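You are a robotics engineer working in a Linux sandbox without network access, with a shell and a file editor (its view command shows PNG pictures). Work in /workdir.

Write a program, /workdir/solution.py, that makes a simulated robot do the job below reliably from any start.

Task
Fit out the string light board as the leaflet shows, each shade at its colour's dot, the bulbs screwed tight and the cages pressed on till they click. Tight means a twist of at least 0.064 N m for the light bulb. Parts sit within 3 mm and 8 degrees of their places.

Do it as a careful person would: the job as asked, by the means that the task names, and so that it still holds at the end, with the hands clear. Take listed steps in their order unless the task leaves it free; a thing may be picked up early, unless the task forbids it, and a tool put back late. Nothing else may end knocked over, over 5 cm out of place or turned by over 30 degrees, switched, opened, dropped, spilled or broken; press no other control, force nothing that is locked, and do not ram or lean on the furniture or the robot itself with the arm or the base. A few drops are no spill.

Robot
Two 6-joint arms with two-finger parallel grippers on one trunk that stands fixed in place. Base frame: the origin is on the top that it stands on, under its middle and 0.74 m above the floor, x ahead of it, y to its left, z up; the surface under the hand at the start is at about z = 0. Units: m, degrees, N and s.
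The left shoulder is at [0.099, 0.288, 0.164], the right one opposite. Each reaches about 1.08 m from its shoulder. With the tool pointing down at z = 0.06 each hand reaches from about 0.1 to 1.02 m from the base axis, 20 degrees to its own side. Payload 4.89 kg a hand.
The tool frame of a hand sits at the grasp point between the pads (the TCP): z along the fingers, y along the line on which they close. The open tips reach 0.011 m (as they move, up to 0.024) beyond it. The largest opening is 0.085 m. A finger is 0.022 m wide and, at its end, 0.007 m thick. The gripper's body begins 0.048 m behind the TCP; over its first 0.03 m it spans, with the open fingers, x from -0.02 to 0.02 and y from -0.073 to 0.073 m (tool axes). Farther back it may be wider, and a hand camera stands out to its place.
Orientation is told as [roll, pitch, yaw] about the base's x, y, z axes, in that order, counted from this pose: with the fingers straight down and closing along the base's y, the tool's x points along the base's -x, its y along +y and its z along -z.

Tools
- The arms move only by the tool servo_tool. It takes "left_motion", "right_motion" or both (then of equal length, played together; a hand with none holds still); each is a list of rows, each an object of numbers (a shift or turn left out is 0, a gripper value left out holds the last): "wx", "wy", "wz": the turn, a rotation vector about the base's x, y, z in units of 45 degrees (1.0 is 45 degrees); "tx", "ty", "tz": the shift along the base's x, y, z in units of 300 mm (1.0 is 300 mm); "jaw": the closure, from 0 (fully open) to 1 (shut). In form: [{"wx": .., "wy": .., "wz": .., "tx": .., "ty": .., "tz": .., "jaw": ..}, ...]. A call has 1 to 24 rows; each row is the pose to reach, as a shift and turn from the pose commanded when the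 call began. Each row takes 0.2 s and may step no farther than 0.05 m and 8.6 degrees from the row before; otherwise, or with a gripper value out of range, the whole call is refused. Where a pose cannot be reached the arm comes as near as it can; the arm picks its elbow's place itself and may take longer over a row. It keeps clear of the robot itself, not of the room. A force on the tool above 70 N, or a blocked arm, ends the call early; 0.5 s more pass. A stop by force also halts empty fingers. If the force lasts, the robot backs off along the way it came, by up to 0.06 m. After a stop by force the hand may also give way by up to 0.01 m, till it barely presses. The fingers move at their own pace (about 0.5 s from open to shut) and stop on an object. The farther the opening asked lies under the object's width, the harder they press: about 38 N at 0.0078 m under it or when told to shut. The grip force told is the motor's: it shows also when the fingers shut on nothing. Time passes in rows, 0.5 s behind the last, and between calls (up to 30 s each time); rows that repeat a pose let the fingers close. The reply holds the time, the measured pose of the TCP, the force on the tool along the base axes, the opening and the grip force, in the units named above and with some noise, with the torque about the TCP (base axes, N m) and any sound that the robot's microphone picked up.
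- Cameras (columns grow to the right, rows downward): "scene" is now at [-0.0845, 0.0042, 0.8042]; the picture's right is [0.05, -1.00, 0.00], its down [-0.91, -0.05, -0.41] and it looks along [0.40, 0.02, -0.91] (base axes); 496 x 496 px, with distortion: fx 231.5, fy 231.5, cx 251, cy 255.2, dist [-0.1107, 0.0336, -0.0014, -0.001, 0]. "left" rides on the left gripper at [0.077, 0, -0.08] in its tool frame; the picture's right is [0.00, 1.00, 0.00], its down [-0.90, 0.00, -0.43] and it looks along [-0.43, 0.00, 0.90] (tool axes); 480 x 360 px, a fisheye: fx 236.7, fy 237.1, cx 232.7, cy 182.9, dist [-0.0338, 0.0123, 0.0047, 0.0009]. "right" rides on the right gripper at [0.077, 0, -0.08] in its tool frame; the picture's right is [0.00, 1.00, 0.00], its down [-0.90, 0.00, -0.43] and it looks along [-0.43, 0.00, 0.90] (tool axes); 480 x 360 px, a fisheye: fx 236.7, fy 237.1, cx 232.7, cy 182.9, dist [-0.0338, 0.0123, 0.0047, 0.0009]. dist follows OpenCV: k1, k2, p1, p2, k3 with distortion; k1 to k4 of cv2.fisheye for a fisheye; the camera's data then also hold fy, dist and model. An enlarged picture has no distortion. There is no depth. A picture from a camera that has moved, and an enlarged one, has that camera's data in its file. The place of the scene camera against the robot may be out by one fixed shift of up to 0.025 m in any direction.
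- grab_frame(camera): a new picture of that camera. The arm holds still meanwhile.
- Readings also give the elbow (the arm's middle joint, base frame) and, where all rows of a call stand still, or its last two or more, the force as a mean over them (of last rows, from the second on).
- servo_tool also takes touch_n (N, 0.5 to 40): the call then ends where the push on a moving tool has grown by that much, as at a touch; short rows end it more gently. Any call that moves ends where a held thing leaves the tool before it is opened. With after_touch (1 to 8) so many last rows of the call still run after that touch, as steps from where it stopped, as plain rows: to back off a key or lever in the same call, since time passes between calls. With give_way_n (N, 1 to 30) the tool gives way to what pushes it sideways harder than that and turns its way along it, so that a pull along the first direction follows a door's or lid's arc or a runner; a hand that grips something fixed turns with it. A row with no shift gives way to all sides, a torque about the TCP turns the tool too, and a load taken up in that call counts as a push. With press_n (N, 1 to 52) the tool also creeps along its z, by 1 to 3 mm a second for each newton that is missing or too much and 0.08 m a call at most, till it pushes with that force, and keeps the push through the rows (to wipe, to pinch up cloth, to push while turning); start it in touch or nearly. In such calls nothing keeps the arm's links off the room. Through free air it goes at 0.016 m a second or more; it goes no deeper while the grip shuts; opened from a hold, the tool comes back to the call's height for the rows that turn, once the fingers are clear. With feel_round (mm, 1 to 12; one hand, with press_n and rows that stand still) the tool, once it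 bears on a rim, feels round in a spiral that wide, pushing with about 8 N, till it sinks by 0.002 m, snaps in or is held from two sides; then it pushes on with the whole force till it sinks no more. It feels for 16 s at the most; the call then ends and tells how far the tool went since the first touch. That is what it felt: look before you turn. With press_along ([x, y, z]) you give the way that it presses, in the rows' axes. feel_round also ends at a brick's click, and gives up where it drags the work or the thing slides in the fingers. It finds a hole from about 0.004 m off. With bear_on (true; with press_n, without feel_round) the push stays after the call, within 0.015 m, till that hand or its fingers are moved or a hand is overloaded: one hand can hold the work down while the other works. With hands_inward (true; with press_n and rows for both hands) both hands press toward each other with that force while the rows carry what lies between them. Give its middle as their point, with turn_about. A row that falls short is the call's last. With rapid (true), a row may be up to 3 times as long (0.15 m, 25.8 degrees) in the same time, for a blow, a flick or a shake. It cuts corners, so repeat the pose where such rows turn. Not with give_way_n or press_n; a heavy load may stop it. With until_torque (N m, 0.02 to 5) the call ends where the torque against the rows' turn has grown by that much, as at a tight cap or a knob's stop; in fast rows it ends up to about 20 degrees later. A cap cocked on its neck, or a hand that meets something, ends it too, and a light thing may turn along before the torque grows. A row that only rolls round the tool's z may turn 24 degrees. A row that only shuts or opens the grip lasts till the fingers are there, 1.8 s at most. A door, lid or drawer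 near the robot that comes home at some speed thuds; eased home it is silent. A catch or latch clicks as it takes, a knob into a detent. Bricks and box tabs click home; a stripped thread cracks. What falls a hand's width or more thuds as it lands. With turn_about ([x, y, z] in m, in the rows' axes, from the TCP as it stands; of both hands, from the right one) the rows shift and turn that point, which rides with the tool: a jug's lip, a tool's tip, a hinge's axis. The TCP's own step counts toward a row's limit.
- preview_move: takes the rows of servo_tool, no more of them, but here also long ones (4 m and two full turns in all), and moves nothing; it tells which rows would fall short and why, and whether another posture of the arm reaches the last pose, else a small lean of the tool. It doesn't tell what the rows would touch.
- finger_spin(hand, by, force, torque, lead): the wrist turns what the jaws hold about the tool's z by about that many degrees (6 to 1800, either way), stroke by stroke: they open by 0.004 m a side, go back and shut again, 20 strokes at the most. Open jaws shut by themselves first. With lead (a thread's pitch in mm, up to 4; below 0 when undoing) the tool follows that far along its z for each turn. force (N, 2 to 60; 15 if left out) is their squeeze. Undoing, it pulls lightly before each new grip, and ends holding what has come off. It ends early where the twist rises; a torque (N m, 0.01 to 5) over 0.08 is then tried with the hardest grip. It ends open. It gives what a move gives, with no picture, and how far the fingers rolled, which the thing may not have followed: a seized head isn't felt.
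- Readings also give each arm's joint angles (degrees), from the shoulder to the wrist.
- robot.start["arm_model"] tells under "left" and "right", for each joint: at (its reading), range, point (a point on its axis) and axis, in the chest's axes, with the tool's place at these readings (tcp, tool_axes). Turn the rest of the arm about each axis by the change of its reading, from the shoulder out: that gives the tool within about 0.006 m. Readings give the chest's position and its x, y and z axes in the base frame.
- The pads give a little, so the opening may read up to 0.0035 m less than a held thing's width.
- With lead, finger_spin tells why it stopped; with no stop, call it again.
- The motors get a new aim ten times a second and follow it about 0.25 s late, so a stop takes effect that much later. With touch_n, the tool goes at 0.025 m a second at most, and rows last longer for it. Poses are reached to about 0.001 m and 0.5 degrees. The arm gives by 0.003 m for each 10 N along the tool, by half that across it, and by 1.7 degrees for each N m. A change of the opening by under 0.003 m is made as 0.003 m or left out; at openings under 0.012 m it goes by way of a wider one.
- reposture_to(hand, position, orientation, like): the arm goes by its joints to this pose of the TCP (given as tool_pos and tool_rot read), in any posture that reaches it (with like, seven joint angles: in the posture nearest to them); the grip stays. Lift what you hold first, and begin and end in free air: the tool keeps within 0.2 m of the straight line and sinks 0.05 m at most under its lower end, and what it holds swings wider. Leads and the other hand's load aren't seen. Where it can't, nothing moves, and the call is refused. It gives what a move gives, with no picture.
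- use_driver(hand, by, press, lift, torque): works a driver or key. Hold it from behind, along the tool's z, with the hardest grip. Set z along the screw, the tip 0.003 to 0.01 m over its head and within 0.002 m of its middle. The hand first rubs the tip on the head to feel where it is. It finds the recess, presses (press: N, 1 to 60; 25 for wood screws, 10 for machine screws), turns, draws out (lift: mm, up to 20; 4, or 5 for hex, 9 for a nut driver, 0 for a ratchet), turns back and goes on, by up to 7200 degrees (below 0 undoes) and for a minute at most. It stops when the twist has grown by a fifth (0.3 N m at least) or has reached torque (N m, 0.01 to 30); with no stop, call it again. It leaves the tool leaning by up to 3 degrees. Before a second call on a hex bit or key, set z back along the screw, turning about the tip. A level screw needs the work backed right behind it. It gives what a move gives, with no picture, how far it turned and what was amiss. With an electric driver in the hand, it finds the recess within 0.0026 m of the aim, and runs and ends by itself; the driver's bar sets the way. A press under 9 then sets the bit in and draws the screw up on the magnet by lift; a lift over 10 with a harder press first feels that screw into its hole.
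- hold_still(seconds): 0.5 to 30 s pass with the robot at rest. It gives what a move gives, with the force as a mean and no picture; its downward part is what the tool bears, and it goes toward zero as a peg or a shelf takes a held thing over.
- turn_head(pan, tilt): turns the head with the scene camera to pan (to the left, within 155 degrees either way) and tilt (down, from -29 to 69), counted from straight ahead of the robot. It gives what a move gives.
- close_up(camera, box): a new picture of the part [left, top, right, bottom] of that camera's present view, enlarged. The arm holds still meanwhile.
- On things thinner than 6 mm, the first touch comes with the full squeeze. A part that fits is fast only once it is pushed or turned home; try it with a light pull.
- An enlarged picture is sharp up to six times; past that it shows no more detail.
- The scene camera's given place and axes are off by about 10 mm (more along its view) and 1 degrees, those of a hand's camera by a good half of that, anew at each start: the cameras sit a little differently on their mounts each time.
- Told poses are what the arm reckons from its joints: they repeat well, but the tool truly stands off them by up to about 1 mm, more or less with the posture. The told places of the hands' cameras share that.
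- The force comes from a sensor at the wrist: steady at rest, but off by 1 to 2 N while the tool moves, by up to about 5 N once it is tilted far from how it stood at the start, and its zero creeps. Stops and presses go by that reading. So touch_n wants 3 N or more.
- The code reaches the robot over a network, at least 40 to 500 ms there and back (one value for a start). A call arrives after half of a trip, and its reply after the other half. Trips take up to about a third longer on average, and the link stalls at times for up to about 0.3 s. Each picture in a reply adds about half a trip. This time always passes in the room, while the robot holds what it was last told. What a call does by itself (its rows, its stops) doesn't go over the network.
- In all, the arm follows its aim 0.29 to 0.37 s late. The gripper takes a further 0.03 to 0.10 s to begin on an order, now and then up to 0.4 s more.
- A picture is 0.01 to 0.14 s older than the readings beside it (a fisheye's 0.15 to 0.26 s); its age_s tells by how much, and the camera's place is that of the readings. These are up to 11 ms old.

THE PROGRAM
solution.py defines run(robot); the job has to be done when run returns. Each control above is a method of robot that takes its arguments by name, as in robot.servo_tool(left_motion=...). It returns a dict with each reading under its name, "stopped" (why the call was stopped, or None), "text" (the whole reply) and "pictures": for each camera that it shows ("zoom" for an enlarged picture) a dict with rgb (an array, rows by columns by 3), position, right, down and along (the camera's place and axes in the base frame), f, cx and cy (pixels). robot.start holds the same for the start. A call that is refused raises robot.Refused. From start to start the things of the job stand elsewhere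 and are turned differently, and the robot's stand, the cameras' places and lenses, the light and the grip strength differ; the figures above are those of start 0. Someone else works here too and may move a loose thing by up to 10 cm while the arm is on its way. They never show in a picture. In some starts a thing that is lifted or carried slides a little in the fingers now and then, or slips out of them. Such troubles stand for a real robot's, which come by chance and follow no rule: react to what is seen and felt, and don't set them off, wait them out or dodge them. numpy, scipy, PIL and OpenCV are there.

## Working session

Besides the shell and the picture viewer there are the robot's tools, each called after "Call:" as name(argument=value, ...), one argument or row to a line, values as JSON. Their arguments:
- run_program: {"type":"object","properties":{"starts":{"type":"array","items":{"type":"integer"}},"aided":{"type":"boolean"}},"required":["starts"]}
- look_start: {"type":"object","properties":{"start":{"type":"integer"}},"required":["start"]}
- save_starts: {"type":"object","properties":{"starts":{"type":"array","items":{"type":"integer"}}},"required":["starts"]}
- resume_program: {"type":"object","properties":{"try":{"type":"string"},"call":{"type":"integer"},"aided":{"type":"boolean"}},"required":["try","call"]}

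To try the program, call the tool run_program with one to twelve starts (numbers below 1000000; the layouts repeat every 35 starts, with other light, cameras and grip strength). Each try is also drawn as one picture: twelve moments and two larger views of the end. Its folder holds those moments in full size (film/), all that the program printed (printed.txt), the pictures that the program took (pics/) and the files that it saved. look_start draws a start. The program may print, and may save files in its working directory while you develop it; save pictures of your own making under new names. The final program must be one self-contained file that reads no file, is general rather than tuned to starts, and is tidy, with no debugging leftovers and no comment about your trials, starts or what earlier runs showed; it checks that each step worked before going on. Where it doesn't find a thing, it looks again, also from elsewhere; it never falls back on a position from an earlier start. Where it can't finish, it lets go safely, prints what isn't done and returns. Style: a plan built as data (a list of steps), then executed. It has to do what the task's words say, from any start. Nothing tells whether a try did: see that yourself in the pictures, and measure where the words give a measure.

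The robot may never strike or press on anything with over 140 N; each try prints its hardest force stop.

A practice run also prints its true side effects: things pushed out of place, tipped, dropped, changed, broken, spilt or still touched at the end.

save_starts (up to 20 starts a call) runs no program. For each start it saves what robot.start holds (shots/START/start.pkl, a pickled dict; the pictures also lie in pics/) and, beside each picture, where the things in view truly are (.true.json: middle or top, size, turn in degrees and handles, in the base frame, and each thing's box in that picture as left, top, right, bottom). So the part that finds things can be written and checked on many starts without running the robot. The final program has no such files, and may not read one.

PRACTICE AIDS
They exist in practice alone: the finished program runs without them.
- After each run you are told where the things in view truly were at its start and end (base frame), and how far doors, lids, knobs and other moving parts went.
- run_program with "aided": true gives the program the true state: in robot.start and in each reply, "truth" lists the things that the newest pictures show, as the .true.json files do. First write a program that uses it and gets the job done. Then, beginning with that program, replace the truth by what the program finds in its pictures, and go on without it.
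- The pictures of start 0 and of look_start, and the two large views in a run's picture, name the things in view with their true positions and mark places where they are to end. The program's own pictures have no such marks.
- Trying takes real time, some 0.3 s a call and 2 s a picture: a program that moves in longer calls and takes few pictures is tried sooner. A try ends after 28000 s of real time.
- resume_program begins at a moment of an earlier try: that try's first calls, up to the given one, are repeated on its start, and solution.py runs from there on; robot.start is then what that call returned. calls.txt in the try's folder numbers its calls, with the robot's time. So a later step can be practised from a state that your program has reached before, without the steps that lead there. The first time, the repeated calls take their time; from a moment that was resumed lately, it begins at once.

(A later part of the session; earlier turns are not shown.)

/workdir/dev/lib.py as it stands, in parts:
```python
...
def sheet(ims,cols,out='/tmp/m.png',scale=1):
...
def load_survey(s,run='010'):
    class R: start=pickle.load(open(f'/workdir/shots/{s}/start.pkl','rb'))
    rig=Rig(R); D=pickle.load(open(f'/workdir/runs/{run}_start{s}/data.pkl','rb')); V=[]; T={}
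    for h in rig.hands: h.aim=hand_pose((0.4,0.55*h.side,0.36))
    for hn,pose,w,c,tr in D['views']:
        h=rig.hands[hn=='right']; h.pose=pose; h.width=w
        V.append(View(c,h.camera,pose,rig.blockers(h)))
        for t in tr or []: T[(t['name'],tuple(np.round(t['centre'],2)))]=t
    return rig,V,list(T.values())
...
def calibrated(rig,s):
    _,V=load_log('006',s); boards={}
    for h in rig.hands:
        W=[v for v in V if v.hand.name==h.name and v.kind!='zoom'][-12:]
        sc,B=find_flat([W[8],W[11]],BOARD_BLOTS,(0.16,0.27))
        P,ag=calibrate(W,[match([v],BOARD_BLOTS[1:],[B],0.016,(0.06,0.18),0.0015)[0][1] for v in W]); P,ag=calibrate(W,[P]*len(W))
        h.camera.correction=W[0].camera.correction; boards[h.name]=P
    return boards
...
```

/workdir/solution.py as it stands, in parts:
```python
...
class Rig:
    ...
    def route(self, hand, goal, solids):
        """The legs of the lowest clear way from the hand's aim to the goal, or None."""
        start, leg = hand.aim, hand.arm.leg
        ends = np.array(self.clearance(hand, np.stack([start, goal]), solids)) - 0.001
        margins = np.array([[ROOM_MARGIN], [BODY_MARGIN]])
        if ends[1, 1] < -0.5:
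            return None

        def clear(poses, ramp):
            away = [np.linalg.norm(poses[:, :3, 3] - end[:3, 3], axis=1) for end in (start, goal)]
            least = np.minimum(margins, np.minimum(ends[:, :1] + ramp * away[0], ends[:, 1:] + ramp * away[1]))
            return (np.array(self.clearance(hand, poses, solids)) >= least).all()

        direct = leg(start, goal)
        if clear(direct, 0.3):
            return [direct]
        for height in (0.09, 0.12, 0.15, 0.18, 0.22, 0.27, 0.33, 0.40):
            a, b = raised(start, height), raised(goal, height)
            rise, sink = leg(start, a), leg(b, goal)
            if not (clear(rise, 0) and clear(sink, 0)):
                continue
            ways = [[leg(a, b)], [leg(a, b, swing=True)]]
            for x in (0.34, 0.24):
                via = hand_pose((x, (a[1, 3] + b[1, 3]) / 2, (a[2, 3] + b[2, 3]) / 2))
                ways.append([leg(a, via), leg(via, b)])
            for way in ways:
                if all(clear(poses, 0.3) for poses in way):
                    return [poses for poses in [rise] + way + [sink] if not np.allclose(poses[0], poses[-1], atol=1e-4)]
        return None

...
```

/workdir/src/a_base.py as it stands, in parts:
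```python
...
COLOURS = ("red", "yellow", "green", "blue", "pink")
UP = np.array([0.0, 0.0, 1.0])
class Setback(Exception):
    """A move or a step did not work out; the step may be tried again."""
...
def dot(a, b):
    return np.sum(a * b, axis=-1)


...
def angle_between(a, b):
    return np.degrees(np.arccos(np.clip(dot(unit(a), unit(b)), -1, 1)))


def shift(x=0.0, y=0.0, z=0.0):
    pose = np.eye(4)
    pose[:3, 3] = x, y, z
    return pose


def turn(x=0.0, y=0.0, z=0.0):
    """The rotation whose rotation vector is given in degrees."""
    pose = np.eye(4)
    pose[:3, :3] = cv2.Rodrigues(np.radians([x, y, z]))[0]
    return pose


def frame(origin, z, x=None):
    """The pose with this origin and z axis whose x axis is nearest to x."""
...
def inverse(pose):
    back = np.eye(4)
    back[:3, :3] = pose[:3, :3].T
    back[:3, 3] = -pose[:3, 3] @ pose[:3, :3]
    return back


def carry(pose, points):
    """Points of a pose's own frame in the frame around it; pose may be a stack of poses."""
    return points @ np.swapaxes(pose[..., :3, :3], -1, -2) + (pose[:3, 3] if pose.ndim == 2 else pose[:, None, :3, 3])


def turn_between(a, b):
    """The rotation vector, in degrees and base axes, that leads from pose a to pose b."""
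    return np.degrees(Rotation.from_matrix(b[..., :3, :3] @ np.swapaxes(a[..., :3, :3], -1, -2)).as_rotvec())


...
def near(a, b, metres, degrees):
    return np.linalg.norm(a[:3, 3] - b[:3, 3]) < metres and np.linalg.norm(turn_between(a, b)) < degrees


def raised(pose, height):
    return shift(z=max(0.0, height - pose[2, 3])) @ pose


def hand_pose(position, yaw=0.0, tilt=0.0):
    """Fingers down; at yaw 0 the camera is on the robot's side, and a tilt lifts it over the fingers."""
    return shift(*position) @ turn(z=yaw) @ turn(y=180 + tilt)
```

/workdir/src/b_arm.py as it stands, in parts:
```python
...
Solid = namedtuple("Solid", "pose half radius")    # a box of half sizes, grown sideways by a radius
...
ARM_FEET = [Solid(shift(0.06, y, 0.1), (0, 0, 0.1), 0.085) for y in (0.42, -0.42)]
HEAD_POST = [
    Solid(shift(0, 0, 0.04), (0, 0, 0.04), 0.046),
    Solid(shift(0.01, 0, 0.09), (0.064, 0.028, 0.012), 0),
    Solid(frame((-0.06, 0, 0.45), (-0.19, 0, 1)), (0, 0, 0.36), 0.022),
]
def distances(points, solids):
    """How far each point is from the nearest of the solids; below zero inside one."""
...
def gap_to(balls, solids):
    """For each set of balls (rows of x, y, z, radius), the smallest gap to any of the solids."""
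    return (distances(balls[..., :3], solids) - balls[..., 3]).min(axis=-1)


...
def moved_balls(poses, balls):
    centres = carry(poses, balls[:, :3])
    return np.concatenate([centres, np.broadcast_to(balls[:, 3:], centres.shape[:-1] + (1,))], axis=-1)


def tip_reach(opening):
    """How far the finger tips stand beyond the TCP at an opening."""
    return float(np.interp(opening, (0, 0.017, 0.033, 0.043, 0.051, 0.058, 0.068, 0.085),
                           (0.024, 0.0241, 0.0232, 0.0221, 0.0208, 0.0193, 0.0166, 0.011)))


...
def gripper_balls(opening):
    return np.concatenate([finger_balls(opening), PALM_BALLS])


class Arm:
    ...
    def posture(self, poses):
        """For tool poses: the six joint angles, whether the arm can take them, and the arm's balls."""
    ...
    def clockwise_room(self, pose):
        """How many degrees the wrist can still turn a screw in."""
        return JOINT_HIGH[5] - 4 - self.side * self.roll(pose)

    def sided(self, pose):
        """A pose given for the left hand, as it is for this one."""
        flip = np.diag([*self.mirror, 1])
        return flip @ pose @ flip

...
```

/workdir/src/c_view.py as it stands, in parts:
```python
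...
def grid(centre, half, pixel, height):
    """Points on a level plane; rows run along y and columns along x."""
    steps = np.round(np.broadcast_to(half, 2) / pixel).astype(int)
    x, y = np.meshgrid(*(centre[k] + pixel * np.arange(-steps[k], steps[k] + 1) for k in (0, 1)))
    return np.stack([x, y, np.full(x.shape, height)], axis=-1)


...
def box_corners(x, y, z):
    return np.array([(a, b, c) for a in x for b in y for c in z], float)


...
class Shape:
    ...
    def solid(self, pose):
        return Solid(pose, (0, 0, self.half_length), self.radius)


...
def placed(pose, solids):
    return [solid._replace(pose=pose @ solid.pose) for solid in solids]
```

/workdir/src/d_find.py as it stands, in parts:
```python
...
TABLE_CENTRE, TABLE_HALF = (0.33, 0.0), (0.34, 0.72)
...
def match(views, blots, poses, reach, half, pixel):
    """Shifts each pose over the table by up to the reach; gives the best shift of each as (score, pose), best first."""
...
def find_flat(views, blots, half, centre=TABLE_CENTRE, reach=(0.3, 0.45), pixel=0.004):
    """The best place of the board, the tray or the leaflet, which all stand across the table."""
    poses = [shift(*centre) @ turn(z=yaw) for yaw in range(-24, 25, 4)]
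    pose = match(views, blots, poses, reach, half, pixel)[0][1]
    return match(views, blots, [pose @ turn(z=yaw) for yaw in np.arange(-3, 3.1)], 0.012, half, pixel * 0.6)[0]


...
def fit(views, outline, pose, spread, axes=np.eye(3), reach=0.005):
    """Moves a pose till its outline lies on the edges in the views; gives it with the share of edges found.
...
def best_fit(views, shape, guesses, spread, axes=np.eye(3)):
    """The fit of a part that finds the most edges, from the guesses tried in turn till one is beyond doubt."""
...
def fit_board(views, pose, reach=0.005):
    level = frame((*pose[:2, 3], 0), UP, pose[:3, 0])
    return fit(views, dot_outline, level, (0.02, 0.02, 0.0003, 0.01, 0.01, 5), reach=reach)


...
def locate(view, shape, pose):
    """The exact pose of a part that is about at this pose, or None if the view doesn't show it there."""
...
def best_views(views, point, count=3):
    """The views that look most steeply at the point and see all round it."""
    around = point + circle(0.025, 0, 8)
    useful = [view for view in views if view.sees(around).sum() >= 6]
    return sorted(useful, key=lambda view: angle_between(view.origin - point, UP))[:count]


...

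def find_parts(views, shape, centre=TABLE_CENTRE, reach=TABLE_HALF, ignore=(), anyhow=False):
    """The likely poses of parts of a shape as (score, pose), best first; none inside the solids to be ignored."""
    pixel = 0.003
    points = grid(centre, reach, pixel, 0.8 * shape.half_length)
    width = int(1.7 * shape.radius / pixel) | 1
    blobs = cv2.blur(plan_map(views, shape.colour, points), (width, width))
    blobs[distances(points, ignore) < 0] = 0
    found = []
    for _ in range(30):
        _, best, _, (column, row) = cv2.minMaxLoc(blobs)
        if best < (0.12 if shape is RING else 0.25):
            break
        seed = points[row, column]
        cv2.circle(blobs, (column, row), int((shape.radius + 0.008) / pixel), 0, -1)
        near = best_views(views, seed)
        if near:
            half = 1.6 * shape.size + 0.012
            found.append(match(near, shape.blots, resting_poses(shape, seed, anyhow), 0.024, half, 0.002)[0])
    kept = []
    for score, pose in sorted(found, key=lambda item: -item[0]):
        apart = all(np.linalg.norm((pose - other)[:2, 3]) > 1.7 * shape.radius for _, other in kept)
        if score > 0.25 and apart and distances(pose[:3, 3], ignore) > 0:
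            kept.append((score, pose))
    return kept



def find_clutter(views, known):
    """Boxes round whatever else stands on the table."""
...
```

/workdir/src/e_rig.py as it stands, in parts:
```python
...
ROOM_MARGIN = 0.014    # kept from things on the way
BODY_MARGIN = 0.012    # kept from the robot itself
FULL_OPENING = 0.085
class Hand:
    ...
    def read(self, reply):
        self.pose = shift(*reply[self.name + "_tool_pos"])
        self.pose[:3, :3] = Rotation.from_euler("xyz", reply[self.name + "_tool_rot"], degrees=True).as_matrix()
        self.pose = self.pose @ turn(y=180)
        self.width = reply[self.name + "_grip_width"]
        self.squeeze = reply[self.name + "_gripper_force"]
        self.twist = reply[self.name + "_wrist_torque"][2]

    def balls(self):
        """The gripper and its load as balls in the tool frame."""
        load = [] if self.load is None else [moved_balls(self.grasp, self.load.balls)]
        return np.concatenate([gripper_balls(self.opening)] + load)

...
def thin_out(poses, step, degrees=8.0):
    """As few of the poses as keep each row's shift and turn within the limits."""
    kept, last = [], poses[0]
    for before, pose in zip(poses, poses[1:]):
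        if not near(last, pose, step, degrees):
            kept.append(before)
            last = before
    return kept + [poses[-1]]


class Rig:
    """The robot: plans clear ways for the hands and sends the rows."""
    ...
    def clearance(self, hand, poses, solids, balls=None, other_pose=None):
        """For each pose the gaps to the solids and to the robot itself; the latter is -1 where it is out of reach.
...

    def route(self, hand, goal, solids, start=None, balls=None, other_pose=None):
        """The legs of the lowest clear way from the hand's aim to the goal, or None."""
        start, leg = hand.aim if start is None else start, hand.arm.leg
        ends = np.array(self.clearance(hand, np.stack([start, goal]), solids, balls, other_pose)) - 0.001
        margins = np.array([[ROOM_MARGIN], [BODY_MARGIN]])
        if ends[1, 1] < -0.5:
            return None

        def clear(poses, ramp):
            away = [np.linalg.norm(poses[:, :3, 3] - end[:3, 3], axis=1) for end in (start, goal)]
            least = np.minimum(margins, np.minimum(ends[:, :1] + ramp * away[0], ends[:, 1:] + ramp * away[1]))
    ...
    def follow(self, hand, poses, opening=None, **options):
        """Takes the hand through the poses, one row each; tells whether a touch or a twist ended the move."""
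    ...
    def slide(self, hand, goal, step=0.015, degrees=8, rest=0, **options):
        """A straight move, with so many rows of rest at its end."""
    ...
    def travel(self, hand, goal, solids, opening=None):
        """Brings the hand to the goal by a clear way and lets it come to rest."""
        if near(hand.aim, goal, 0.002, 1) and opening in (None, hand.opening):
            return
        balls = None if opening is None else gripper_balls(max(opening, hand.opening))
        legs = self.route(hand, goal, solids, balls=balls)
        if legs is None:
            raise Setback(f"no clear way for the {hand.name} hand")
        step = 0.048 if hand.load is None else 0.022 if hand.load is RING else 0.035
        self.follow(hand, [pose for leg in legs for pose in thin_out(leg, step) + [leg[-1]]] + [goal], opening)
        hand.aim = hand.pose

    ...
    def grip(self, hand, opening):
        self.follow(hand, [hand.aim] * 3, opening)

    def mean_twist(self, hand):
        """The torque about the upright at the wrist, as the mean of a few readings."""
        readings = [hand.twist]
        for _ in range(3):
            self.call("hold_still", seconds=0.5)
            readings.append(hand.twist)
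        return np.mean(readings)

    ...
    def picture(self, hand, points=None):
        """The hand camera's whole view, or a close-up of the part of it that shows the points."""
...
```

```bash
cd /workdir && sed -i 's/return JOINT_HIGH\[5\] - 4 - self.side \* self.roll(pose)/return JOINT_HIGH[5] - 4 + self.side * self.roll(pose)/' src/b_arm.py && cat > src/f_bench.py <<'E'
# ---------------------------------------------------------------- what is where

# The height of a part's middle when it has been put on its socket, and of the top that it is lowered over.
SEAT_HEIGHT = {"ring": 0.049, "shade": 0.0617, "bulb": 0.089, "cage": 0.096}
ENTRY_HEIGHT = {"ring": 0.061, "shade": 0.061, "bulb": 0.0705, "cage": 0.117}
STOCK = {RING: 5, BULB: 5, CAGE: 5, **dict.fromkeys(SHADES.values(), 1)}


@dataclass(eq=False)
class Part:
    shape: Shape
    pose: np.ndarray


class Bench:
    """The things on the table, as they were last seen."""

    def __init__(self):
        self.board = self.tray = self.leaflet = None
        self.loose, self.clutter = [], []
        self.fitted = {}       # (shape, socket): the height of that part's middle
        self.not_there = []    # parts that a close look didn't bear out
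        self.stale = True

    def seat(self, socket, height):
        return self.board @ shift(0, SOCKET_Y[socket], height)

    def fitted_parts(self):
        return [Part(shape, self.seat(socket, height)) for (shape, socket), height in self.fitted.items()]

    def loose_parts(self, shape):
        return [part for part in self.loose if part.shape is shape]

    def missing(self, shape):
        return STOCK[shape] - sum(part.shape is shape for part in self.loose + self.fitted_parts())

    def solids(self, but=None):
        if self.board is None:
            return []
        parts = [part.shape.solid(part.pose) for part in self.loose + self.fitted_parts() if part is not but]
        return (placed(self.board, [PLANK, SWITCH_BOX] + SOCKETS) + placed(self.tray, [TRAY])
                + placed(self.leaflet, LEAFLET) + parts + self.clutter)

    def cover(self):
        """Balls that enclose the sockets and what is fitted on them."""
        return np.concatenate([moved_balls(self.board, SOCKET_COVER)]
                              + [moved_balls(part.pose, part.shape.cover) for part in self.fitted_parts()])

    def find_board(self, views):
        score, board = find_flat(best_views(views, np.array([*TABLE_CENTRE, 0]), 6), BOARD_BLOTS, (0.16, 0.27))
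        if score < 0.12:
            raise Setback("the board is not to be seen")
        self.board = board

    def find_fixtures(self, views):
        """Finds the board, then the tray and the leaflet behind it."""
        self.find_board(views)
        behind = best_views(views, self.board[:3, 3] + (0.1, 0, 0), 4)
        self.tray = find_flat(behind, TRAY_BLOTS, (0.11, 0.17), self.board[:2, 3] + (0.13, 0), (0.07, 0.2))[1]
        self.leaflet = find_flat(behind, LEAFLET_BLOTS, (0.08, 0.26), self.board[:2, 3] + (0.22, 0), (0.12, 0.22))[1]

    def find_loose(self, views, anyhow):
        """Finds all parts that are still to be fitted, and whatever else is about."""
        for view in views:
            view.blockers = np.concatenate([view.blockers, self.cover()])
        ignore = ARM_FEET + HEAD_POST[:1] + placed(self.leaflet, [Solid(shift(0.2), (0.2, 0.212, 0.3), 0)])
        self.loose, self.clutter = [], []
        for shape in STOCK:
            if self.missing(shape):
                found = [(score - 0.15 * self.doubts(shape, pose), pose)
                         for score, pose in find_parts(views, shape, ignore, anyhow)]
                found = sorted(found, key=lambda item: -item[0])[:self.missing(shape)]
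                self.loose += [Part(shape, pose) for score, pose in found if score > 0.25]
        self.clutter = find_clutter(views, self.solids() + ignore + HEAD_POST)
        self.stale = False

    def doubts(self, shape, pose):
        return sum(part.shape is shape and near(part.pose, pose, 0.025, np.inf) for part in self.not_there)


# ---------------------------------------------------------------- ways to take a part

HOVER = 0.065    # how far back from a grasp the hand stops to look
PARKS = [hand_pose((0.12, 0.85, 0.38), 60), hand_pose((0.46, 0.62, 0.38)), hand_pose((-0.16, 0.84, 0.38), 100)]
OFFER_SPOTS = [(0.20, 0, 0.11), (0.23, 0, 0.14), (0.27, 0, 0.17), (0.30, 0, 0.22)]

# grasp: the part's pose in the tool frame; width: the part's there; closed: the opening to ask for.
Hold = namedtuple("Hold", "grasp width closed cost")
Pick = namedtuple("Pick", "merit hand part hold tool opening park")


def holds(width, closed, at, depth, tilts, cost=0.0, corner=0.0):
    """Holds that put the point so far along the part's axis at this depth between the pads.

    A tilt of 0 is from the part's top, one of 90 from its side. With a corner, tilted
    fingers take the part that far off their middle, where their tips reach lowest.
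    """
    return [Hold(shift(-corner * np.sign(tilt), 0, depth) @ turn(y=180 - tilt) @ shift(z=-at), width, closed, cost)
            for tilt in {sign * tilt for tilt in tilts for sign in (1, -1)}]


HOLDS = {
    "ring": (holds(0.036, 0.034, -0.0027, 0.0232, [0]) + holds(0.036, 0.034, -0.0027, 0.0232, [15, 30], 0.3, 0.008)
             + holds(0.036, 0.034, 0, 0.012, [90], 0.6)),
    "shade": (holds(0.058, 0.0527, -0.0052, 0.0197, [0]) + holds(0.058, 0.0527, -0.0065, 0.0197, [15, 30], 0.2, 0.008)
              + holds(0.058, 0.0527, 0, 0.005, [90], 0.6) + holds(0.058, 0.0527, 0.0052, 0.0197, [180], 0.6)),
    "bulb": (holds(0.037, 0.033, 0, 0.024, [0]) + holds(0.029, 0.023, -0.019, 0.0075, [75, 90, 105], 0.3)
             + holds(0.029, 0.023, -0.013, 0.015, [180], 0.6)),
    "cage": (holds(0.051, 0.045, 0, 0.022, [0]) + holds(0.051, 0.045, -0.028, 0.004, [75, 90, 105], 0.3)
             + holds(0.051, 0.045, -0.019, 0.004, [90], 0.5) + holds(0.051, 0.045, -0.03, 0.012, [180], 0.6)),
}


def centred(grasp):
    """A grasp as the closed fingers leave it: midway between them, with the part's axis square to their line."""
    axis = grasp[:3, 2] * (1, 0, 1)
    return frame(grasp[:3, 3] * (1, 0, 1), axis, np.cross((0, 1, 0), axis))


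def fit_to_place(hand):
    """Whether the part is held enough from its top to be put on a socket."""
    return angle_between(hand.grasp[:3, 2], -UP) < (36 if hand.load.flat else 15)


def approach(tool, length=HOVER):
    return np.array([tool @ shift(z=-back) for back in np.linspace(0, length, 4)])


def pick_options(bench, hand, part):
    """The ways in which this hand can reach the part, rated by the room that they leave round the gripper."""
    centre = part.pose[:3, 3]
    solids = [solid for solid in bench.solids(part) + HEAD_POST + ARM_FEET if distances(centre, [solid]) < 0.2]
    own = frame(centre, part.pose[:3, 2], UP if abs(part.pose[2, 2]) < 0.9 else hand.aim[:3, 0])
    spins = np.array([own @ turn(z=spin) for spin in range(0, 360, 10)])
    in_the_way = distances(centre * (1, 1, 0), placed(bench.board, [PLANK])) < 0
    for hold in HOLDS[part.shape.kind]:
        tools = spins @ inverse(hold.grasp)
        tools = tools[tools[:, 2, 2] < -0.62]
        if not len(tools):
            continue
        tips = box_corners((-0.011, 0.011), np.array([-1, 1]) * (hold.width / 2 + 0.012), (tip_reach(hold.closed),))
        too_low = np.maximum(0.0013 - carry(tools, tips)[..., 2].min(axis=1), 0) / -tools[:, 2, 2]
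        tools[:, :3, 3] -= too_low[:, None] * tools[:, :3, 2]
        merit = (2 * in_the_way - hold.cost - 60 * too_low - 0.006 * angle_between(tools[:, :3, 2], -UP)
                 - 0.0015 * np.linalg.norm(turn_between(hand.aim, tools), axis=1)
                 - 0.4 * max(0, -hand.arm.side * centre[1]) - 0.15 * np.linalg.norm(hand.aim[:3, 3] - centre))
        able = hand.arm.posture(tools)[1] & (too_low < 0.5 * min(part.shape.half_length, part.shape.radius))
        ways = np.array([approach(tool) for tool in tools]).reshape(-1, 4, 4)
        for play, cost in ((0.018, 0), (0.011, 0.15), (0.006, 0.4)):
            gap = gap_to(moved_balls(ways, gripper_balls(hold.width + play)), solids).reshape(-1, 4).min(axis=1)
            rated = merit - cost + 180 * np.minimum(gap, 0.005) + 20 * np.minimum(gap, 0.02)
            for k in np.flatnonzero(able & (gap > -0.008)):
                yield Pick(rated[k], hand, part, hold, tools[k], hold.width + play, None)


def choose_pick(rig, bench, parts, hands):
    """The best way to take one of the parts, with a place for the other hand meanwhile."""
    options = [pick for part in parts for hand in hands for pick in pick_options(bench, hand, part)]
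    for pick in sorted(options, key=lambda pick: -pick.merit):
        hand, other, balls = pick.hand, rig.other(pick.hand), gripper_balls(pick.opening)
        hover = pick.tool @ shift(z=-HOVER)
        for park in sorted(map(other.arm.sided, PARKS), key=lambda park: not near(park, other.aim, 0.01, 5)):
            room, body = rig.clearance(hand, approach(pick.tool), [TABLE], balls, park)
            if room.min() > 0 and body.min() > 0.003 and rig.route(hand, hover, bench.solids(), balls, park) is not None:
                return pick._replace(park=park)
    raise Setback(f"no way to take a {parts[0].shape.kind}")


def offer_options(giver):
    """Turns of the giving hand that point its part's top at the other hand, both leaning alike; best first."""
    side, options = giver.arm.side, []
    for lean in (30, 45, 60, 75, 90):
        for swing in (0, -25, 25):
            wanted = (turn(z=swing) @ turn(x=side * lean))[:3, 2]
            for roll in range(0, 360, 15):
                tool = turn(z=swing) @ turn(x=-side * lean) @ hand_pose((0, 0, 0), roll)
                options.append((angle_between((tool @ giver.grasp)[:3, 2], wanted) + 0.3 * abs(swing), tool))
    return [tool for cost, tool in sorted(options, key=lambda item: item[0]) if cost < 40]


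def choose_offer(rig, bench, giver, opening):
    """Where the giver is to hold its part, and where the other hand then takes it from the top."""
    taker, solids, options = rig.other(giver), bench.solids() + [TABLE], offer_options(giver)
    top = inverse(HOLDS[giver.load.kind][0].grasp)
    for spot in OFFER_SPOTS:
        for tool in options:
            offer = shift(*(spot - (tool @ giver.grasp)[:3, 3])) @ tool
            room, body = rig.clearance(giver, approach(offer), solids)
            if room.min() < ROOM_MARGIN or body.min() < BODY_MARGIN:
                continue
            takes = [offer @ giver.grasp @ turn(z=spin) @ top for spin in range(0, 360, 30)]
            ways = np.concatenate([approach(take) for take in takes])
            room, body = rig.clearance(taker, ways, solids, gripper_balls(opening), offer)
            gaps = np.minimum(room - 0.003, body).reshape(-1, 4).min(axis=1)
            if gaps.max() > 0.011 and rig.route(giver, offer, solids) is not None:
                return offer, takes[gaps.argmax()]
    raise Setback("no way to pass the part to the other hand")


E
cat > src/g_job.py <<'E'
# ---------------------------------------------------------------- the work

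# Where the left hand looks from; the right one does the same, mirrored.
SURVEY = [hand_pose(*view) for view in (
    ((0.32, 0.60, 0.32), 0, 25), ((0.42, 0.42, 0.34), 0, 15), ((0.52, 0.26, 0.36), 0, 15),
    ((0.42, 0.12, 0.34), 0, 15), ((0.28, 0.12, 0.28), 0, 25), ((0.33, 0.33, 0.28), 0, 30))]
FURTHER_SURVEY = [hand_pose(*view) for view in (
    ((0.62, 0.50, 0.40), 0, 20), ((0.38, 0.22, 0.24), -60, 20), ((0.36, 0.0, 0.24), -60, 20),
    ((0.20, 0.0, 0.24), -90, 20), ((0.20, -0.2, 0.28), -90, 0), ((0.24, 0.68, 0.28), 90, 20))]
CALIBRATION = [hand_pose((0, 0, 0.25)), shift(0, 0, 0.14) @ turn(x=25) @ hand_pose((0, 0, 0)),
               hand_pose((-0.04, 0, 0.14), 0, -25)] + [hand_pose((-0.07, 0.04, 0.15), yaw) for yaw in (60, 0, -60, -120, -170)]

THREAD_LEAD = 0.003
FREE_TURNS = 940      # degrees that a bulb surely turns before it begins to bind
TIGHT_TWIST = 0.095   # N m, well over the 0.064 asked for
ATTEMPTS = 6

Step = namedtuple("Step", "action shape socket")


class Job:
    """The steps of the work. Each raises Setback if it didn't work, and can then be run again."""

    def __init__(self, robot):
        self.rig, self.bench = Rig(robot), Bench()
        self.hand = self.rig.hands[0]    # the hand at work
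        self.calibrated = set()
        self.lowered = None              # the step whose part went down on its socket and hasn't been seen since

    def move(self, hand, goal, opening=None):
        self.rig.travel(hand, goal, self.bench.solids() + [TABLE], opening)

    def park(self, hand, pose=None):
        self.move(hand, hand.arm.sided(PARKS[0]) if pose is None else pose)

    # ------------------------------------------------ looking

    def look_from(self, hand, poses):
        """Whole views from those of the poses that the hand can get to."""
        self.park(self.rig.other(hand))
        self.hand, views = hand, []
        for pose in poses:
            if self.rig.route(hand, pose, self.bench.solids(), gripper_balls(FULL_OPENING)) is not None:
                self.move(hand, pose, FULL_OPENING)
                views.append(self.rig.picture(hand))
        return views

    def look_round(self, poses):
        hands = (self.hand, self.rig.other(self.hand))
        return [view for hand in hands for view in self.look_from(hand, map(hand.arm.sided, poses))]

    def survey(self):
        """Finds everything on the table afresh; looks from other places too if something is missing."""
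        bench = self.bench
        views = self.look_round(SURVEY)
        try:
            bench.find_fixtures(views)
        except Setback:
            bench.find_fixtures(self.look_round(FURTHER_SURVEY))
        for hand in (self.hand, self.rig.other(self.hand)):
            if hand not in self.calibrated:
                self.calibrate(hand)
        bench.find_loose(views, anyhow=False)
        if bench.not_there[1:] or any(map(bench.missing, STOCK)):
            bench.find_loose(views + self.look_round(FURTHER_SURVEY), anyhow=True)

    def calibrate(self, hand):
        board = self.bench.board
        views = self.look_from(hand, [board @ hand.arm.sided(pose) for pose in CALIBRATION])
        agreed = 0
        if len(views) > 5:
            board, _ = calibrate(views, [match([view], BOARD_BLOTS[1:], [board], 0.016, (0.06, 0.18), 0.0015)[0][1]
                                         for view in views])
            board, agreed = calibrate(views, [board] * len(views))
        if agreed < 0.55:
            hand.camera.correction = np.eye(4)
            raise Setback(f"the {hand.name} camera's views of the dots don't agree")
        self.bench.board = board
        self.calibrated.add(hand)

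    def sight_part(self, hand, part):
        """A close look at a loose part and its neighbours."""
        reach = (part.shape.size + 0.02) * np.concatenate([np.eye(3), -np.eye(3)])
        view = self.rig.picture(hand, part.pose[:3, 3] + reach)
        pose = locate(view, part.shape, part.pose)
        if pose is None:
            self.bench.not_there.append(part)
            self.bench.stale = True
            raise Setback(f"the {part.shape.kind} is not where it was seen")
        part.pose = pose
        for other in self.bench.loose:
            if other is not part and near(other.pose, pose, 0.1, np.inf):
                seen, support = fit([view], other.shape.outline, other.pose, (0.005, 0.005, 0.001, 1, 1, 8))
                other.pose = seen if support > 1.3 * other.shape.plain else other.pose

    def sight_socket(self, hand, socket, points):
        """A close-up of the points and the dots round a socket, from which the board's pose is renewed."""
        bench, middle = self.bench, np.clip(socket, 1, 3)
        dots = carry(bench.board, box_corners((DOT_X - 0.012,), SOCKET_Y[[middle - 1, middle + 1]] + (0.012, -0.012), (DOT_Z,)))
        view = self.rig.picture(hand, np.concatenate([dots, points]))
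        board, support = fit_board([view], bench.board)
        if support < 0.45:
            self.move(hand, bench.board @ hand_pose((0, 0, 0.26)))
            whole = self.rig.picture(hand)
            bench.find_board([whole])
            bench.board = fit_board([whole], bench.board)[0]
            raise Setback("the board is not where it was seen")
        bench.board = board
        return view

    def sight_load(self, hand, view):
        """Renews where the held part is in the fingers."""
        guesses = [hand.pose @ shift(z=slid) @ shift(*hand.grasp[:3, 3]) @ turn(y=pivot) @ shift(*-hand.grasp[:3, 3]) @ hand.grasp
                   for pivot in (0, 12, -12, 24, -24) for slid in (0, 0.006, -0.006, 0.012)]
        axes = hand.pose[:3, :3]
        pose, support = best_fit([view], hand.load, guesses, (0.004, 0.0005, 0.004, 2, 8, 2), axes)
        if support < hand.load.plain:
            self.put_down(hand)
            raise Setback("the part is not in the fingers as it was taken")
        if abs(dot(pose[:3, 3] - guesses[0][:3, 3], axes[:, 2])) < 0.0015 and angle_between(pose[:3, 2], guesses[0][:3, 2]) < 3:
            pose = fit([view], hand.load.outline, guesses[0], (0.004, 0.0005, 0.0003, 0.3, 0.5, 0.3), axes, 0.003)[0]
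        hand.grasp = inverse(hand.pose) @ pose

    def sits(self, step):
        """Looks whether the step's part is on its socket; if not, it counts as loose again."""
        hand, bench, shape = self.hand, self.bench, step.shape
        height = SEAT_HEIGHT[shape.kind]
        self.move(hand, bench.seat(step.socket, height + shape.half_length) @ hand_pose((0, 0, 0.05)))
        view = self.sight_socket(hand, step.socket, carry(bench.seat(step.socket, height), shape.balls[:, :3] * 1.5))
        self.lowered, seat = None, bench.seat(step.socket, height)
        guesses = [seat @ shift(z=high) @ turn(*tilt) for high in (0, 0.008, 0.016) for tilt in ((0, 0), (15, 0), (-15, 0))]
        pose, support = best_fit([view], shape, guesses, (0.001, 0.001, 0.006, 8, 8, 8))
        if support < 0.8 * shape.plain:
            bench.stale = True
        elif near(frame(pose[:3, 3], pose[:3, 2], seat[:3, 0]), seat, 0.0035, 9):
            bench.fitted[shape, step.socket] = height
        else:
            bench.loose.append(Part(shape, pose))
        return (shape, step.socket) in bench.fitted

    # ------------------------------------------------ handling

    def close_on(self, hand, shape, hold, tool):
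        """Goes in to a grasp and closes the fingers; lets go again if they don't find the part's width."""
        rig, opening = self.rig, hand.opening
        rig.slide(hand, tool @ shift(z=-min(HOVER, np.linalg.norm(hand.aim[:3, 3] - tool[:3, 3]))))
        if rig.slide(hand, tool, 0.045, touch_n=6):
            if not near(hand.pose, tool, 0.004, 5):
                raise Setback("the fingers met something on the way in")
            rig.slide(hand, hand.aim @ shift(z=tip_reach(opening) - tip_reach(hold.closed) - 0.0015))
        rig.grip(hand, hold.closed)
        if not (-0.005 < hand.width - hold.width < 0.003 and (shape is RING or hand.squeeze > 4)):
            rig.grip(hand, opening)
            raise Setback(f"the fingers didn't find the {shape.kind}")

    def fetch(self, shape):
        """Takes a loose part of this shape and lifts it."""
        rig, bench = self.rig, self.bench
        if bench.stale or not bench.loose_parts(shape):
            self.survey()
        if not bench.loose_parts(shape):
            raise Setback(f"no {shape.kind} is to be seen")
        pick = choose_pick(rig, bench, bench.loose_parts(shape), rig.hands)
        hand = self.hand = pick.hand
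        for _ in range(4):
            self.park(rig.other(hand), pick.park)
            self.move(hand, pick.tool @ shift(z=-HOVER), pick.opening)
            self.sight_part(hand, pick.part)
            pick = choose_pick(rig, bench, [pick.part], [hand])
            if near(hand.aim, pick.tool @ shift(z=-HOVER), 0.012, 16) and near(rig.other(hand).aim, pick.park, 0.01, 5):
                break
        else:
            raise Setback(f"the {shape.kind} seems to lie differently at each look")
        rig.follow(hand, [hand.aim], pick.opening)
        self.close_on(hand, shape, pick.hold, pick.tool)
        bench.loose.remove(pick.part)
        hand.load, hand.grasp = shape, centred(inverse(hand.pose) @ pick.part.pose)
        rig.slide(hand, hand.aim @ shift(z=-0.045), 0.015)

    def hand_over(self):
        """Passes the part to the other hand, which takes it from the top."""
        rig, giver, taker = self.rig, self.hand, self.rig.other(self.hand)
        shape, hold = giver.load, HOLDS[giver.load.kind][0]
        self.park(taker)
        offer, take = choose_offer(rig, self.bench, giver, hold.width + 0.018)
        self.move(giver, offer)
        rig.travel(taker, take @ shift(z=-HOVER), self.bench.solids() + [TABLE, shape.solid(offer @ giver.grasp)], hold.width + 0.018)
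        self.sight_load(giver, rig.picture(taker, carry(giver.pose @ giver.grasp, shape.balls[:, :3] * 2)))
        part = giver.pose @ giver.grasp
        self.close_on(taker, shape, hold, frame(part[:3, 3], part[:3, 2], -take[:3, 0]) @ inverse(hold.grasp))
        taker.load, taker.grasp, self.hand = shape, centred(inverse(taker.pose) @ part), taker
        self.let_go(giver, 0.06)

    def let_go(self, hand, back=0.03):
        hand.load = None
        self.rig.grip(hand, min(hand.width + 0.014, FULL_OPENING))
        self.rig.slide(hand, hand.aim @ shift(z=-back), 0.02)

    def put_down(self, hand):
        """Lays what the hand may hold on the freest spot before the board."""
        self.bench.stale = True
        if hand.holds():
            spots = grid((0.21, 0), (0.06, 0.16), 0.02, 0.02).reshape(-1, 3)
            spot = spots[distances(spots, self.bench.solids() + HEAD_POST).argmax()]
            self.park(self.rig.other(hand))
            self.move(hand, hand_pose((*spot[:2], 0.11)))
            self.rig.slide(hand, hand_pose((*spot[:2], 0.026)), 0.045, touch_n=4)
        self.let_go(hand)

    def over_socket(self, step, height):
        """The pose of the hand that holds its part upright over the socket at this height."""
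        grasp = self.hand.grasp
        return self.bench.seat(step.socket, height) @ inverse(frame(grasp[:3, 3], grasp[:3, 2], (-1, 0, 0)))

    # ------------------------------------------------ the steps

    def put_on(self, step):
        """Puts a part on its socket; a bulb is also started in its thread."""
        rig, shape = self.rig, step.shape
        if self.hand.load is None:
            if self.lowered == step and self.sits(step):
                return
            self.fetch(shape)
        entry, height = ENTRY_HEIGHT[shape.kind] + shape.half_length + 0.008, SEAT_HEIGHT[shape.kind]
        for _ in range(4):
            if not fit_to_place(self.hand):
                self.hand_over()
            hand = self.hand
            self.park(rig.other(hand))
            self.move(hand, self.over_socket(step, entry))
            self.sight_load(hand, self.sight_socket(hand, step.socket, carry(hand.pose @ hand.grasp, shape.balls[:, :3] * 1.6)))
            if fit_to_place(hand) and near(hand.pose, self.over_socket(step, entry), 0.004, 4):
                break
        else:
            raise Setback(f"the {shape.kind} doesn't stay put in the fingers")
        rig.slide(hand, self.over_socket(step, entry - 0.004))
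        self.lowered = step
        rig.slide(hand, self.over_socket(step, height + (0.0005 if shape is RING else -0.003)), 0.045, touch_n=4)
        if (hand.pose @ hand.grasp)[2, 3] > height + 0.003:
            raise Setback(f"the {shape.kind} caught on the way down")
        hand.load = None
        if shape is BULB:
            self.start_thread(hand, step)
        self.let_go(hand)
        if not self.sits(step):
            raise Setback(f"the {shape.kind} doesn't sit on its socket")

    def start_thread(self, hand, step):
        axis, angles = self.bench.seat(step.socket, 0), np.arange(7.5, min(self.rig_room(hand), 150), 7.5)
        self.rig.follow(hand, [axis @ turn(z=-a) @ shift(z=-THREAD_LEAD * a / 360) @ inverse(axis) @ hand.aim for a in angles],
                        until_torque=0.08)

    def rig_room(self, hand):
        return hand.arm.clockwise_room(hand.aim)

    def tighten(self, step):
        """Screws a started bulb in, stroke by stroke, till the twist shows it tight."""
        rig, hand, bench, hold = self.rig, self.hand, self.bench, HOLDS["bulb"][0]
        start = SEAT_HEIGHT["bulb"] - THREAD_LEAD * 150 / 360
        bench.fitted[BULB, step.socket] = min(bench.fitted[BULB, step.socket], start)

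        def turned():
            return (SEAT_HEIGHT["bulb"] - bench.fitted[BULB, step.socket]) / THREAD_LEAD * 360

        def around_bulb():
            tool = bench.seat(step.socket, bench.fitted[BULB, step.socket]) @ inverse(hold.grasp)
            return tool @ turn(z=hand.arm.clockwise_room(tool) - 320)

        self.move(hand, around_bulb() @ shift(z=-0.05), hold.width + 0.012)
        while turned() < 2 * FREE_TURNS:
            self.close_on(hand, BULB, hold, around_bulb())
            twist = 0.0
            while hand.arm.clockwise_room(hand.aim) > 13:
                size = 2.5 if twist > 0.035 else np.clip(FREE_TURNS - turned(), 12, hand.arm.clockwise_room(hand.aim))
                room = hand.arm.clockwise_room(hand.aim)
                rig.roll(hand, size, 23 if size > 12 else 6, THREAD_LEAD, until_torque=0.06)
                bench.fitted[BULB, step.socket] -= THREAD_LEAD * (room - hand.arm.clockwise_room(hand.aim)) / 360
                twist = rig.mean_twist(hand) if hand.twist > 0.06 else hand.twist
                if twist > TIGHT_TWIST:
                    self.let_go(hand, 0.05)
                    return
            rig.grip(hand, hold.width + 0.012)
            rig.roll(hand, hand.arm.clockwise_room(hand.aim) - 320)
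        raise Setback("the bulb turns without getting tight")

    def press(self, step):
        """Presses a cage home with the tips of the shut fingers."""
        rig, hand = self.rig, self.hand
        top = self.bench.seat(step.socket, SEAT_HEIGHT["cage"] + CAGE.half_length) @ hand_pose((0, 0, tip_reach(0)))
        for force in (20, 30):
            self.move(hand, top @ shift(z=-0.018), 0.002)
            rig.heard = ""
            rig.slide(hand, top @ shift(z=-0.003))
            rig.slide(hand, top @ shift(z=0.016), 0.002, touch_n=force)
            rig.slide(hand, top @ shift(z=-0.018), rest=1)
            if "snap" in rig.heard or "click" in rig.heard:
                return
        raise Setback("the cage didn't click")

    # ------------------------------------------------ running a plan

    def rise(self):
        for hand in self.rig.hands:
            self.rig.slide(hand, raised(hand.aim, 0.36), 0.045)

    def recover(self):
        """After a setback: frees the hands that hold nothing, and draws the working hand back."""
        for hand in (self.rig.other(self.hand), self.hand):
            if hand.load is not None and not hand.holds():
                hand.load, self.bench.stale = None, True
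            if hand.load is None and hand.squeeze > 0.45 and hand.width > 0.01:
                self.rig.grip(hand, min(hand.width + 0.014, FULL_OPENING))
            if hand.aim[2, 3] < 0.24:
                self.rig.slide(hand, hand.aim @ shift(z=-0.05), rest=2)

    def attempt(self, action, *arguments):
        """Runs an action, and again after each setback; tells whether it worked in the end."""
        for count in range(ATTEMPTS):
            try:
                if count:
                    self.recover()
                action(self, *arguments)
                return True
            except Setback as setback:
                print(f"{action.__name__}: {setback}")
        return False

    def stand_clear(self):
        if self.hand.load is not None:
            self.put_down(self.hand)
        for hand in (self.rig.other(self.hand), self.hand):
            self.park(hand)


PLAN = (
    [Step(Job.put_on, RING, socket) for socket in range(5)]
    + [Step(Job.put_on, SHADES[colour], socket) for socket, colour in enumerate(COLOURS)]
    + [Step(action, BULB, socket) for socket in range(5) for action in (Job.put_on, Job.tighten)]
    + [Step(action, CAGE, socket) for socket in range(5) for action in (Job.put_on, Job.press)]
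)


def run(robot):
    job = Job(robot)
    ready = job.attempt(Job.rise) and job.attempt(Job.survey)
    undone = []
    for step in PLAN:
        if not ready or any(step.socket == earlier.socket for earlier in undone):
            undone.append(step)
        elif not job.attempt(step.action, step):
            undone.append(step)
            job.attempt(Job.stand_clear)
    job.attempt(Job.stand_clear)
    for step in undone:
        print(f"Not done: {step.action.__name__} the {step.shape.kind} at the {COLOURS[step.socket]} dot")
    if not undone:
        print("The board is fitted out.")
E
python3 - <<'E'
p='/workdir/src/e_rig.py'; s=open(p).read()
s=s.replace('''    def balls(self):''','''    def holds(self):
        return self.squeeze > (0.45 if self.load is RING else 4) and self.width > 0.01

    def balls(self):''')
s=s.replace("def route(self, hand, goal, solids, start=None, balls=None, other_pose=None):","def route(self, hand, goal, solids, balls=None, other_pose=None):")
s=s.replace("start, leg = hand.aim if start is None else start, hand.arm.leg","start, leg = hand.aim, hand.arm.leg")
s=s.replace("self.route(hand, goal, solids, balls=balls)","self.route(hand, goal, solids, balls)")
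open(p,'w').write(s)
p='/workdir/src/d_find.py'; s=open(p).read()
s=s.replace("def find_parts(views, shape, centre=TABLE_CENTRE, reach=TABLE_HALF, ignore=(), anyhow=False):","def find_parts(views, shape, ignore, anyhow):")
s=s.replace("points = grid(centre, reach, pixel, 0.8 * shape.half_length)","points = grid(TABLE_CENTRE, TABLE_HALF, pixel, 0.8 * shape.half_length)")
s=s.replace("    return kept\n\ndef","    return kept\n\n\ndef")
open(p,'w').write(s)
p='/workdir/src/g_job.py'; s=open(p).read()
s=s.replace("min(self.rig_room(hand), 150)","min(hand.arm.clockwise_room(hand.aim), 150)")
s=s.replace('''    def rig_room(self, hand):
        return hand.arm.clockwise_room(hand.aim)

''','')
open(p,'w').write(s)
E
cat > dev/t_plan.py <<'E'
exec(open('dev/lib.py').read())
import time
def bench_of(s):
    f=f'/tmp/bench{s}.pkl'
    rig,V,T=load_survey(s); b=Bench()
    names={RING:'ring',BULB:'bulb',CAGE:'cage',**{v:k for k,v in SHADES.items()}}; back={v:k for k,v in names.items()}
    if os.path.exists(f):
        b.board,b.tray,b.leaflet,L,C=pickle.load(open(f,'rb')); b.loose=[Part(back[n],p) for n,p in L]; b.clutter=[Solid(*c) for c in C]
    else:
        b.find_fixtures(V); b.find_loose(V,False)
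        pickle.dump((b.board,b.tray,b.leaflet,[(names[p.shape],p.pose) for p in b.loose],[tuple(c) for c in b.clutter]),open(f,'wb'))
    return rig,b,V
def drawplan(b):
    im=np.full((360,740,3),255,np.uint8); P=grid((0.33,0),(0.36,0.74),0.002,0)[:740,:360]
    for z,col in ((0.005,(170,170,170)),(0.05,(90,90,90))):
        Q=P+(0,0,z); im[(distances(Q,b.solids()+HEAD_POST+ARM_FEET)<0).T[::-1,::-1]]=col
    im[(distances(P+(0,0,0.02),b.clutter)<0).T[::-1,::-1]]=(255,0,0)
    return im
if __name__=='__main__':
  ims=[]
  for s in map(int,sys.argv[1:]):
    rig,b,V=bench_of(s); ims.append(drawplan(b)); t0=time.time()
    print('start',s,'missing',[b.missing(x) for x in STOCK],'clutter',len(b.clutter))
    job=Job.__new__(Job); job.rig,job.bench=rig,b
    for h in rig.hands: h.aim=h.arm.sided(PARKS[0])
    def go(h,goal,tag,solids=None):
        if rig.route(h,goal,(b.solids() if solids is None else solids)+[TABLE]) is None: print(' NOROUTE',tag,end=' ')
        h.aim=goal
    for st in PLAN:
        if st.action is not Job.put_on: continue
        try: p=choose_pick(rig,b,b.loose_parts(st.shape),rig.hands)
        except Setback as e: print('FAIL',e,[q.pose[:3,3] for q in b.loose_parts(st.shape)]); continue
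        h=p.hand; o=rig.other(h); go(o,p.park,'park'); h.opening=p.opening; go(h,p.tool@shift(z=-HOVER),'hover')
        gap=gap_to(moved_balls(approach(p.tool),gripper_balls(p.opening)),b.solids(p.part)).min()
        k=[i for i,q in enumerate(PARKS) if near(o.arm.sided(q),p.park,0.01,5)][0]
        tilt=angle_between(p.tool[:3,2],-UP)
        print(' %s%s%s%s:%d'%(st.shape.kind[0],h.name[0].upper(),'t%d'%tilt if tilt>3 else '','p%d'%k if k else '',gap*1e3),end='')
        b.loose.remove(p.part); h.load=st.shape; h.grasp=centred(inverse(p.tool)@p.part.pose); h.opening=p.hold.closed; h.aim=p.tool@shift(z=-0.045)
        if not fit_to_place(h):
            go(o,o.arm.sided(PARKS[0]),'park2'); w=HOLDS[st.shape.kind][0].width+0.018
            try: offer,take=choose_offer(rig,b,h,w)
            except Setback as e: print(' NOOFFER',end=''); h.load=None; continue
            go(h,offer,'offer'); o.opening=w; go(o,take@shift(z=-HOVER),'take',b.solids()+[st.shape.solid(offer@h.grasp)]); o.aim=take
            print('>%d'%((offer@h.grasp)[2,3]*100),end='')
            o.load=st.shape; o.grasp=HOLDS[st.shape.kind][0].grasp; h.load=None; h.aim=offer@shift(z=-0.06); h,o=o,h
        go(o,o.arm.sided(PARKS[0]),'park3'); job.hand=h
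        go(h,job.over_socket(st,ENTRY_HEIGHT[st.shape.kind]+st.shape.half_length+0.008),'entry')
        h.load=None; b.fitted[st.shape,st.socket]=SEAT_HEIGHT[st.shape.kind]-(0.009 if st.shape is BULB else 0)
        h.aim=b.seat(st.socket,SEAT_HEIGHT[st.shape.kind]+st.shape.half_length)@hand_pose((0,0,0.05))
    print('  %.0fs'%(time.time()-t0))
  sheet(ims,3,scale=0.75)
E
(python3 dev/t_plan.py 0 1 2 3 4 5 > /tmp/a.txt 2>&1 &) ; python3 dev/t_plan.py 6 7 8 9 10 11; sleep 15; cat /tmp/a.txt
```

```text
Traceback (most recent call last):
  File "/workdir/dev/t_plan.py", line 22, in <module>
    rig,b,V=bench_of(s); ims.append(drawplan(b)); t0=time.time()
            ~~~~~~~~^^^
  File "/workdir/dev/t_plan.py", line 5, in bench_of
    rig,V,T=load_survey(s); b=Bench()
            ~~~~~~~~~~~^^^
  File "<string>", line 17, in load_survey
AttributeError: 'Hand' object has no attribute 'side'Traceback (most recent call last):
  File "/workdir/dev/t_plan.py", line 22, in <module>
    rig,b,V=bench_of(s); ims.append(drawplan(b)); t0=time.time()
            ~~~~~~~~^^^
  File "/workdir/dev/t_plan.py", line 5, in bench_of
    rig,V,T=load_survey(s); b=Bench()
            ~~~~~~~~~~~^^^
  File "<string>", line 17, in load_survey
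AttributeError: 'Hand' object has no attribute 'side'
```

```bash
cd /workdir && sed -i 's/0.55\*h.side/0.55*h.arm.side/' dev/lib.py && sed -i '1s/^/import os; os.environ["OMP_NUM_THREADS"]=os.environ["OPENBLAS_NUM_THREADS"]="1"\n/' dev/lib.py && (python3 dev/t_plan.py 0 1 2 3 4 5 > /tmp/a.txt 2>&1 & python3 dev/t_plan.py 6 7 8 9 10 11 > /tmp/b.txt 2>&1; wait); cat /tmp/a.txt /tmp/b.txt
```

```text
start 0 missing [0, 0, 0, 0, 0, 0, 0, 0] clutter 10
 rL:30 rL:58 rL:20 rL:21 rL:88 sL:70 sR:47 sRt14p2:21 NOROUTE entry  sR:65 sLt15:48 bL:20 bL:20 bL:18FAIL no way to take a bulb [array([0.455 , 0.089 , 0.0298]), array([ 0.435 , -0.066 ,  0.0186])]
FAIL no way to take a bulb [array([0.455 , 0.089 , 0.0298]), array([ 0.435 , -0.066 ,  0.0186])]
 cL:24 cL:21>11 cR:30>11 cL:23>11 cRt9:103>10  9s
start 1 missing [0, 0, 0, 0, 0, 0, 0, 0] clutter 7
 rR:48 rR:40 rR:40 rR:39 rR:145 sRt30:84 sR:49 sR:66 sRt15:54 sR:42 bR:20 bR:22 bR:22 bR:22 bR:7>11 cL:19 cL:19>11 cR:70>10 cR:27>10 cR:45>10  10s
start 2 missing [0, 0, 0, 0, 0, 0, 0, 0] clutter 8
 rR:21 rR:48 rR:37 rR:54 rR:124 sRt29:64 sR:24 sR:34 sLp2:43 NOROUTE park3  NOROUTE entry  sR:106 bR:20 bR:19 bR:22 bR:22 bR:11>11 cR:24 cL:18 cL:51>11 cR:137>10 cL:84>11  12s
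start 3 missing [0, 0, 0, 0, 0, 0, 0, 0] clutter 9
 rR:30 rR:36 rR:67 rR:33 rLp2:19 NOROUTE entry  sRt29:89 sR:120 NOROUTE entry  sR:45 sRt29:120 sRp2:105 NOROUTE entry  bR:20 bR:21 bR:19 bR:22 bRt44:19 cL:34>11 cR:16>11 cL:109>11 cR:24>11 cR:104>10  9s
start 4 missing [0, 0, 0, 0, 0, 0, 0, 0] clutter 9
 rL:34 rL:30 rL:19 rL:48 rLt29:95 sLt14p2:68 NOROUTE entry  sR:53 sRp2:46 NOROUTE park3  NOROUTE entry  sL:41 sL:34 bL:22 bL:22 bL:22 bL:22 bLt9:15>11 cR:68 cL:23>11 cR:141>10 cL:93>11 cL:19>11  10s
start 5 missing [0, 0, 0, 0, 0, 0, 0, 0] clutter 8
 rR:27 rR:39 rR:43 rR:71 rR:43 sRt15:71 sR:53 sR:109 sL:169 sRp1:40 NOROUTE park3  NOROUTE entry  bR:21 bR:21 bR:22 bRt45:11FAIL no way to take a bulb [array([0.48  , 0.098 , 0.0298])]
 cL:61 cL:31 cL:77>10 cR:51>11 cR:24>11  10s
start 6 missing [0, 0, 0, 0, 0, 0, 0, 0] clutter 9
 rR:54 rR:34 rR:64 rR:26 rR:118 sLp2:27 NOROUTE park3  NOROUTE entry  sR:59 sRp2:48 NOROUTE entry  sR:59 sLt29:32 bL:22 bR:22 bR:22 bLt14:0>11 bRt29:-2>11 cR:21>10 cL:20>11 cL:28>11 cR:55>11 cLt14:29>11  13s
start 7 missing [0, 0, 0, 0, 0, 0, 0, 0] clutter 10
 rR:37 rR:36 rR:40 rR:129 rL:34 sRt15:37 sR:46 sR:48 sLp2:24 NOROUTE park3  NOROUTE entry  sLt29:35 bL:21 bL:22 bR:22 bR:22 bR:33>11 cR:46 cR:154>11 cL:32>11 cRp2:111>11 cLt9:8>11  12s
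start 8 missing [0, 0, 0, 0, 0, 0, 0, 0] clutter 9
 rR:29 rR:47 rR:21 rR:64 rL:57 sL:57 NOROUTE entry  sL:31 sR:26 sL:175 sR:159 bR:21 bR:19 bR:22 bR:22 bR:22 cL:28 cL:26>10 cR:21>10 cL:45>11 cRt9:18>11  12s
start 9 missing [0, 0, 0, 0, 0, 0, 0, 0] clutter 7
 rL:22 rL:20 rL:99 rL:37 rL:27 sRt29:70 sR:74 sL:22 sLp2:133 NOROUTE park3  NOROUTE entry  sLt30:144 bR:20 bRt31:3>11 bLt45:-4FAIL no way to take a bulb [array([ 0.465 , -0.228 ,  0.0298]), array([ 0.464 , -0.162 ,  0.0298])]
FAIL no way to take a bulb [array([ 0.465 , -0.228 ,  0.0298]), array([ 0.464 , -0.162 ,  0.0298])]
 cR:28 cR:59>10 cL:74>11 cR:55>11 cL:32>10  10s
start 10 missing [0, 0, 0, 0, 0, 0, 0, 0] clutter 10
 rL:31 rL:39 rL:42 rL:36 rL:34 sRt29:30 sR:72 sRt14:89 sL:65 sRp2:17 NOROUTE park3  NOROUTE entry  bR:20 bR:21 bR:22 bR:22 bR:21 cR:68 cR:22>11 cL:87>11 cRt9:28>11 cLt14:12>11  11s
start 11 missing [0, 0, 0, 0, 0, 0, 0, 0] clutter 12
 rL:27 rL:32 rL:42 rL:64 rL:94 NOROUTE entry  sL:60 sL:43 sR:46 sL:139 sRp2:30 NOROUTE park3  NOROUTE entry  bR:19 bR:22 bR:22 bR:19 bR:22 cR:43>10 cR:187>11 cL:16>11 cLt10:19>11 cR:24>11  11s
```

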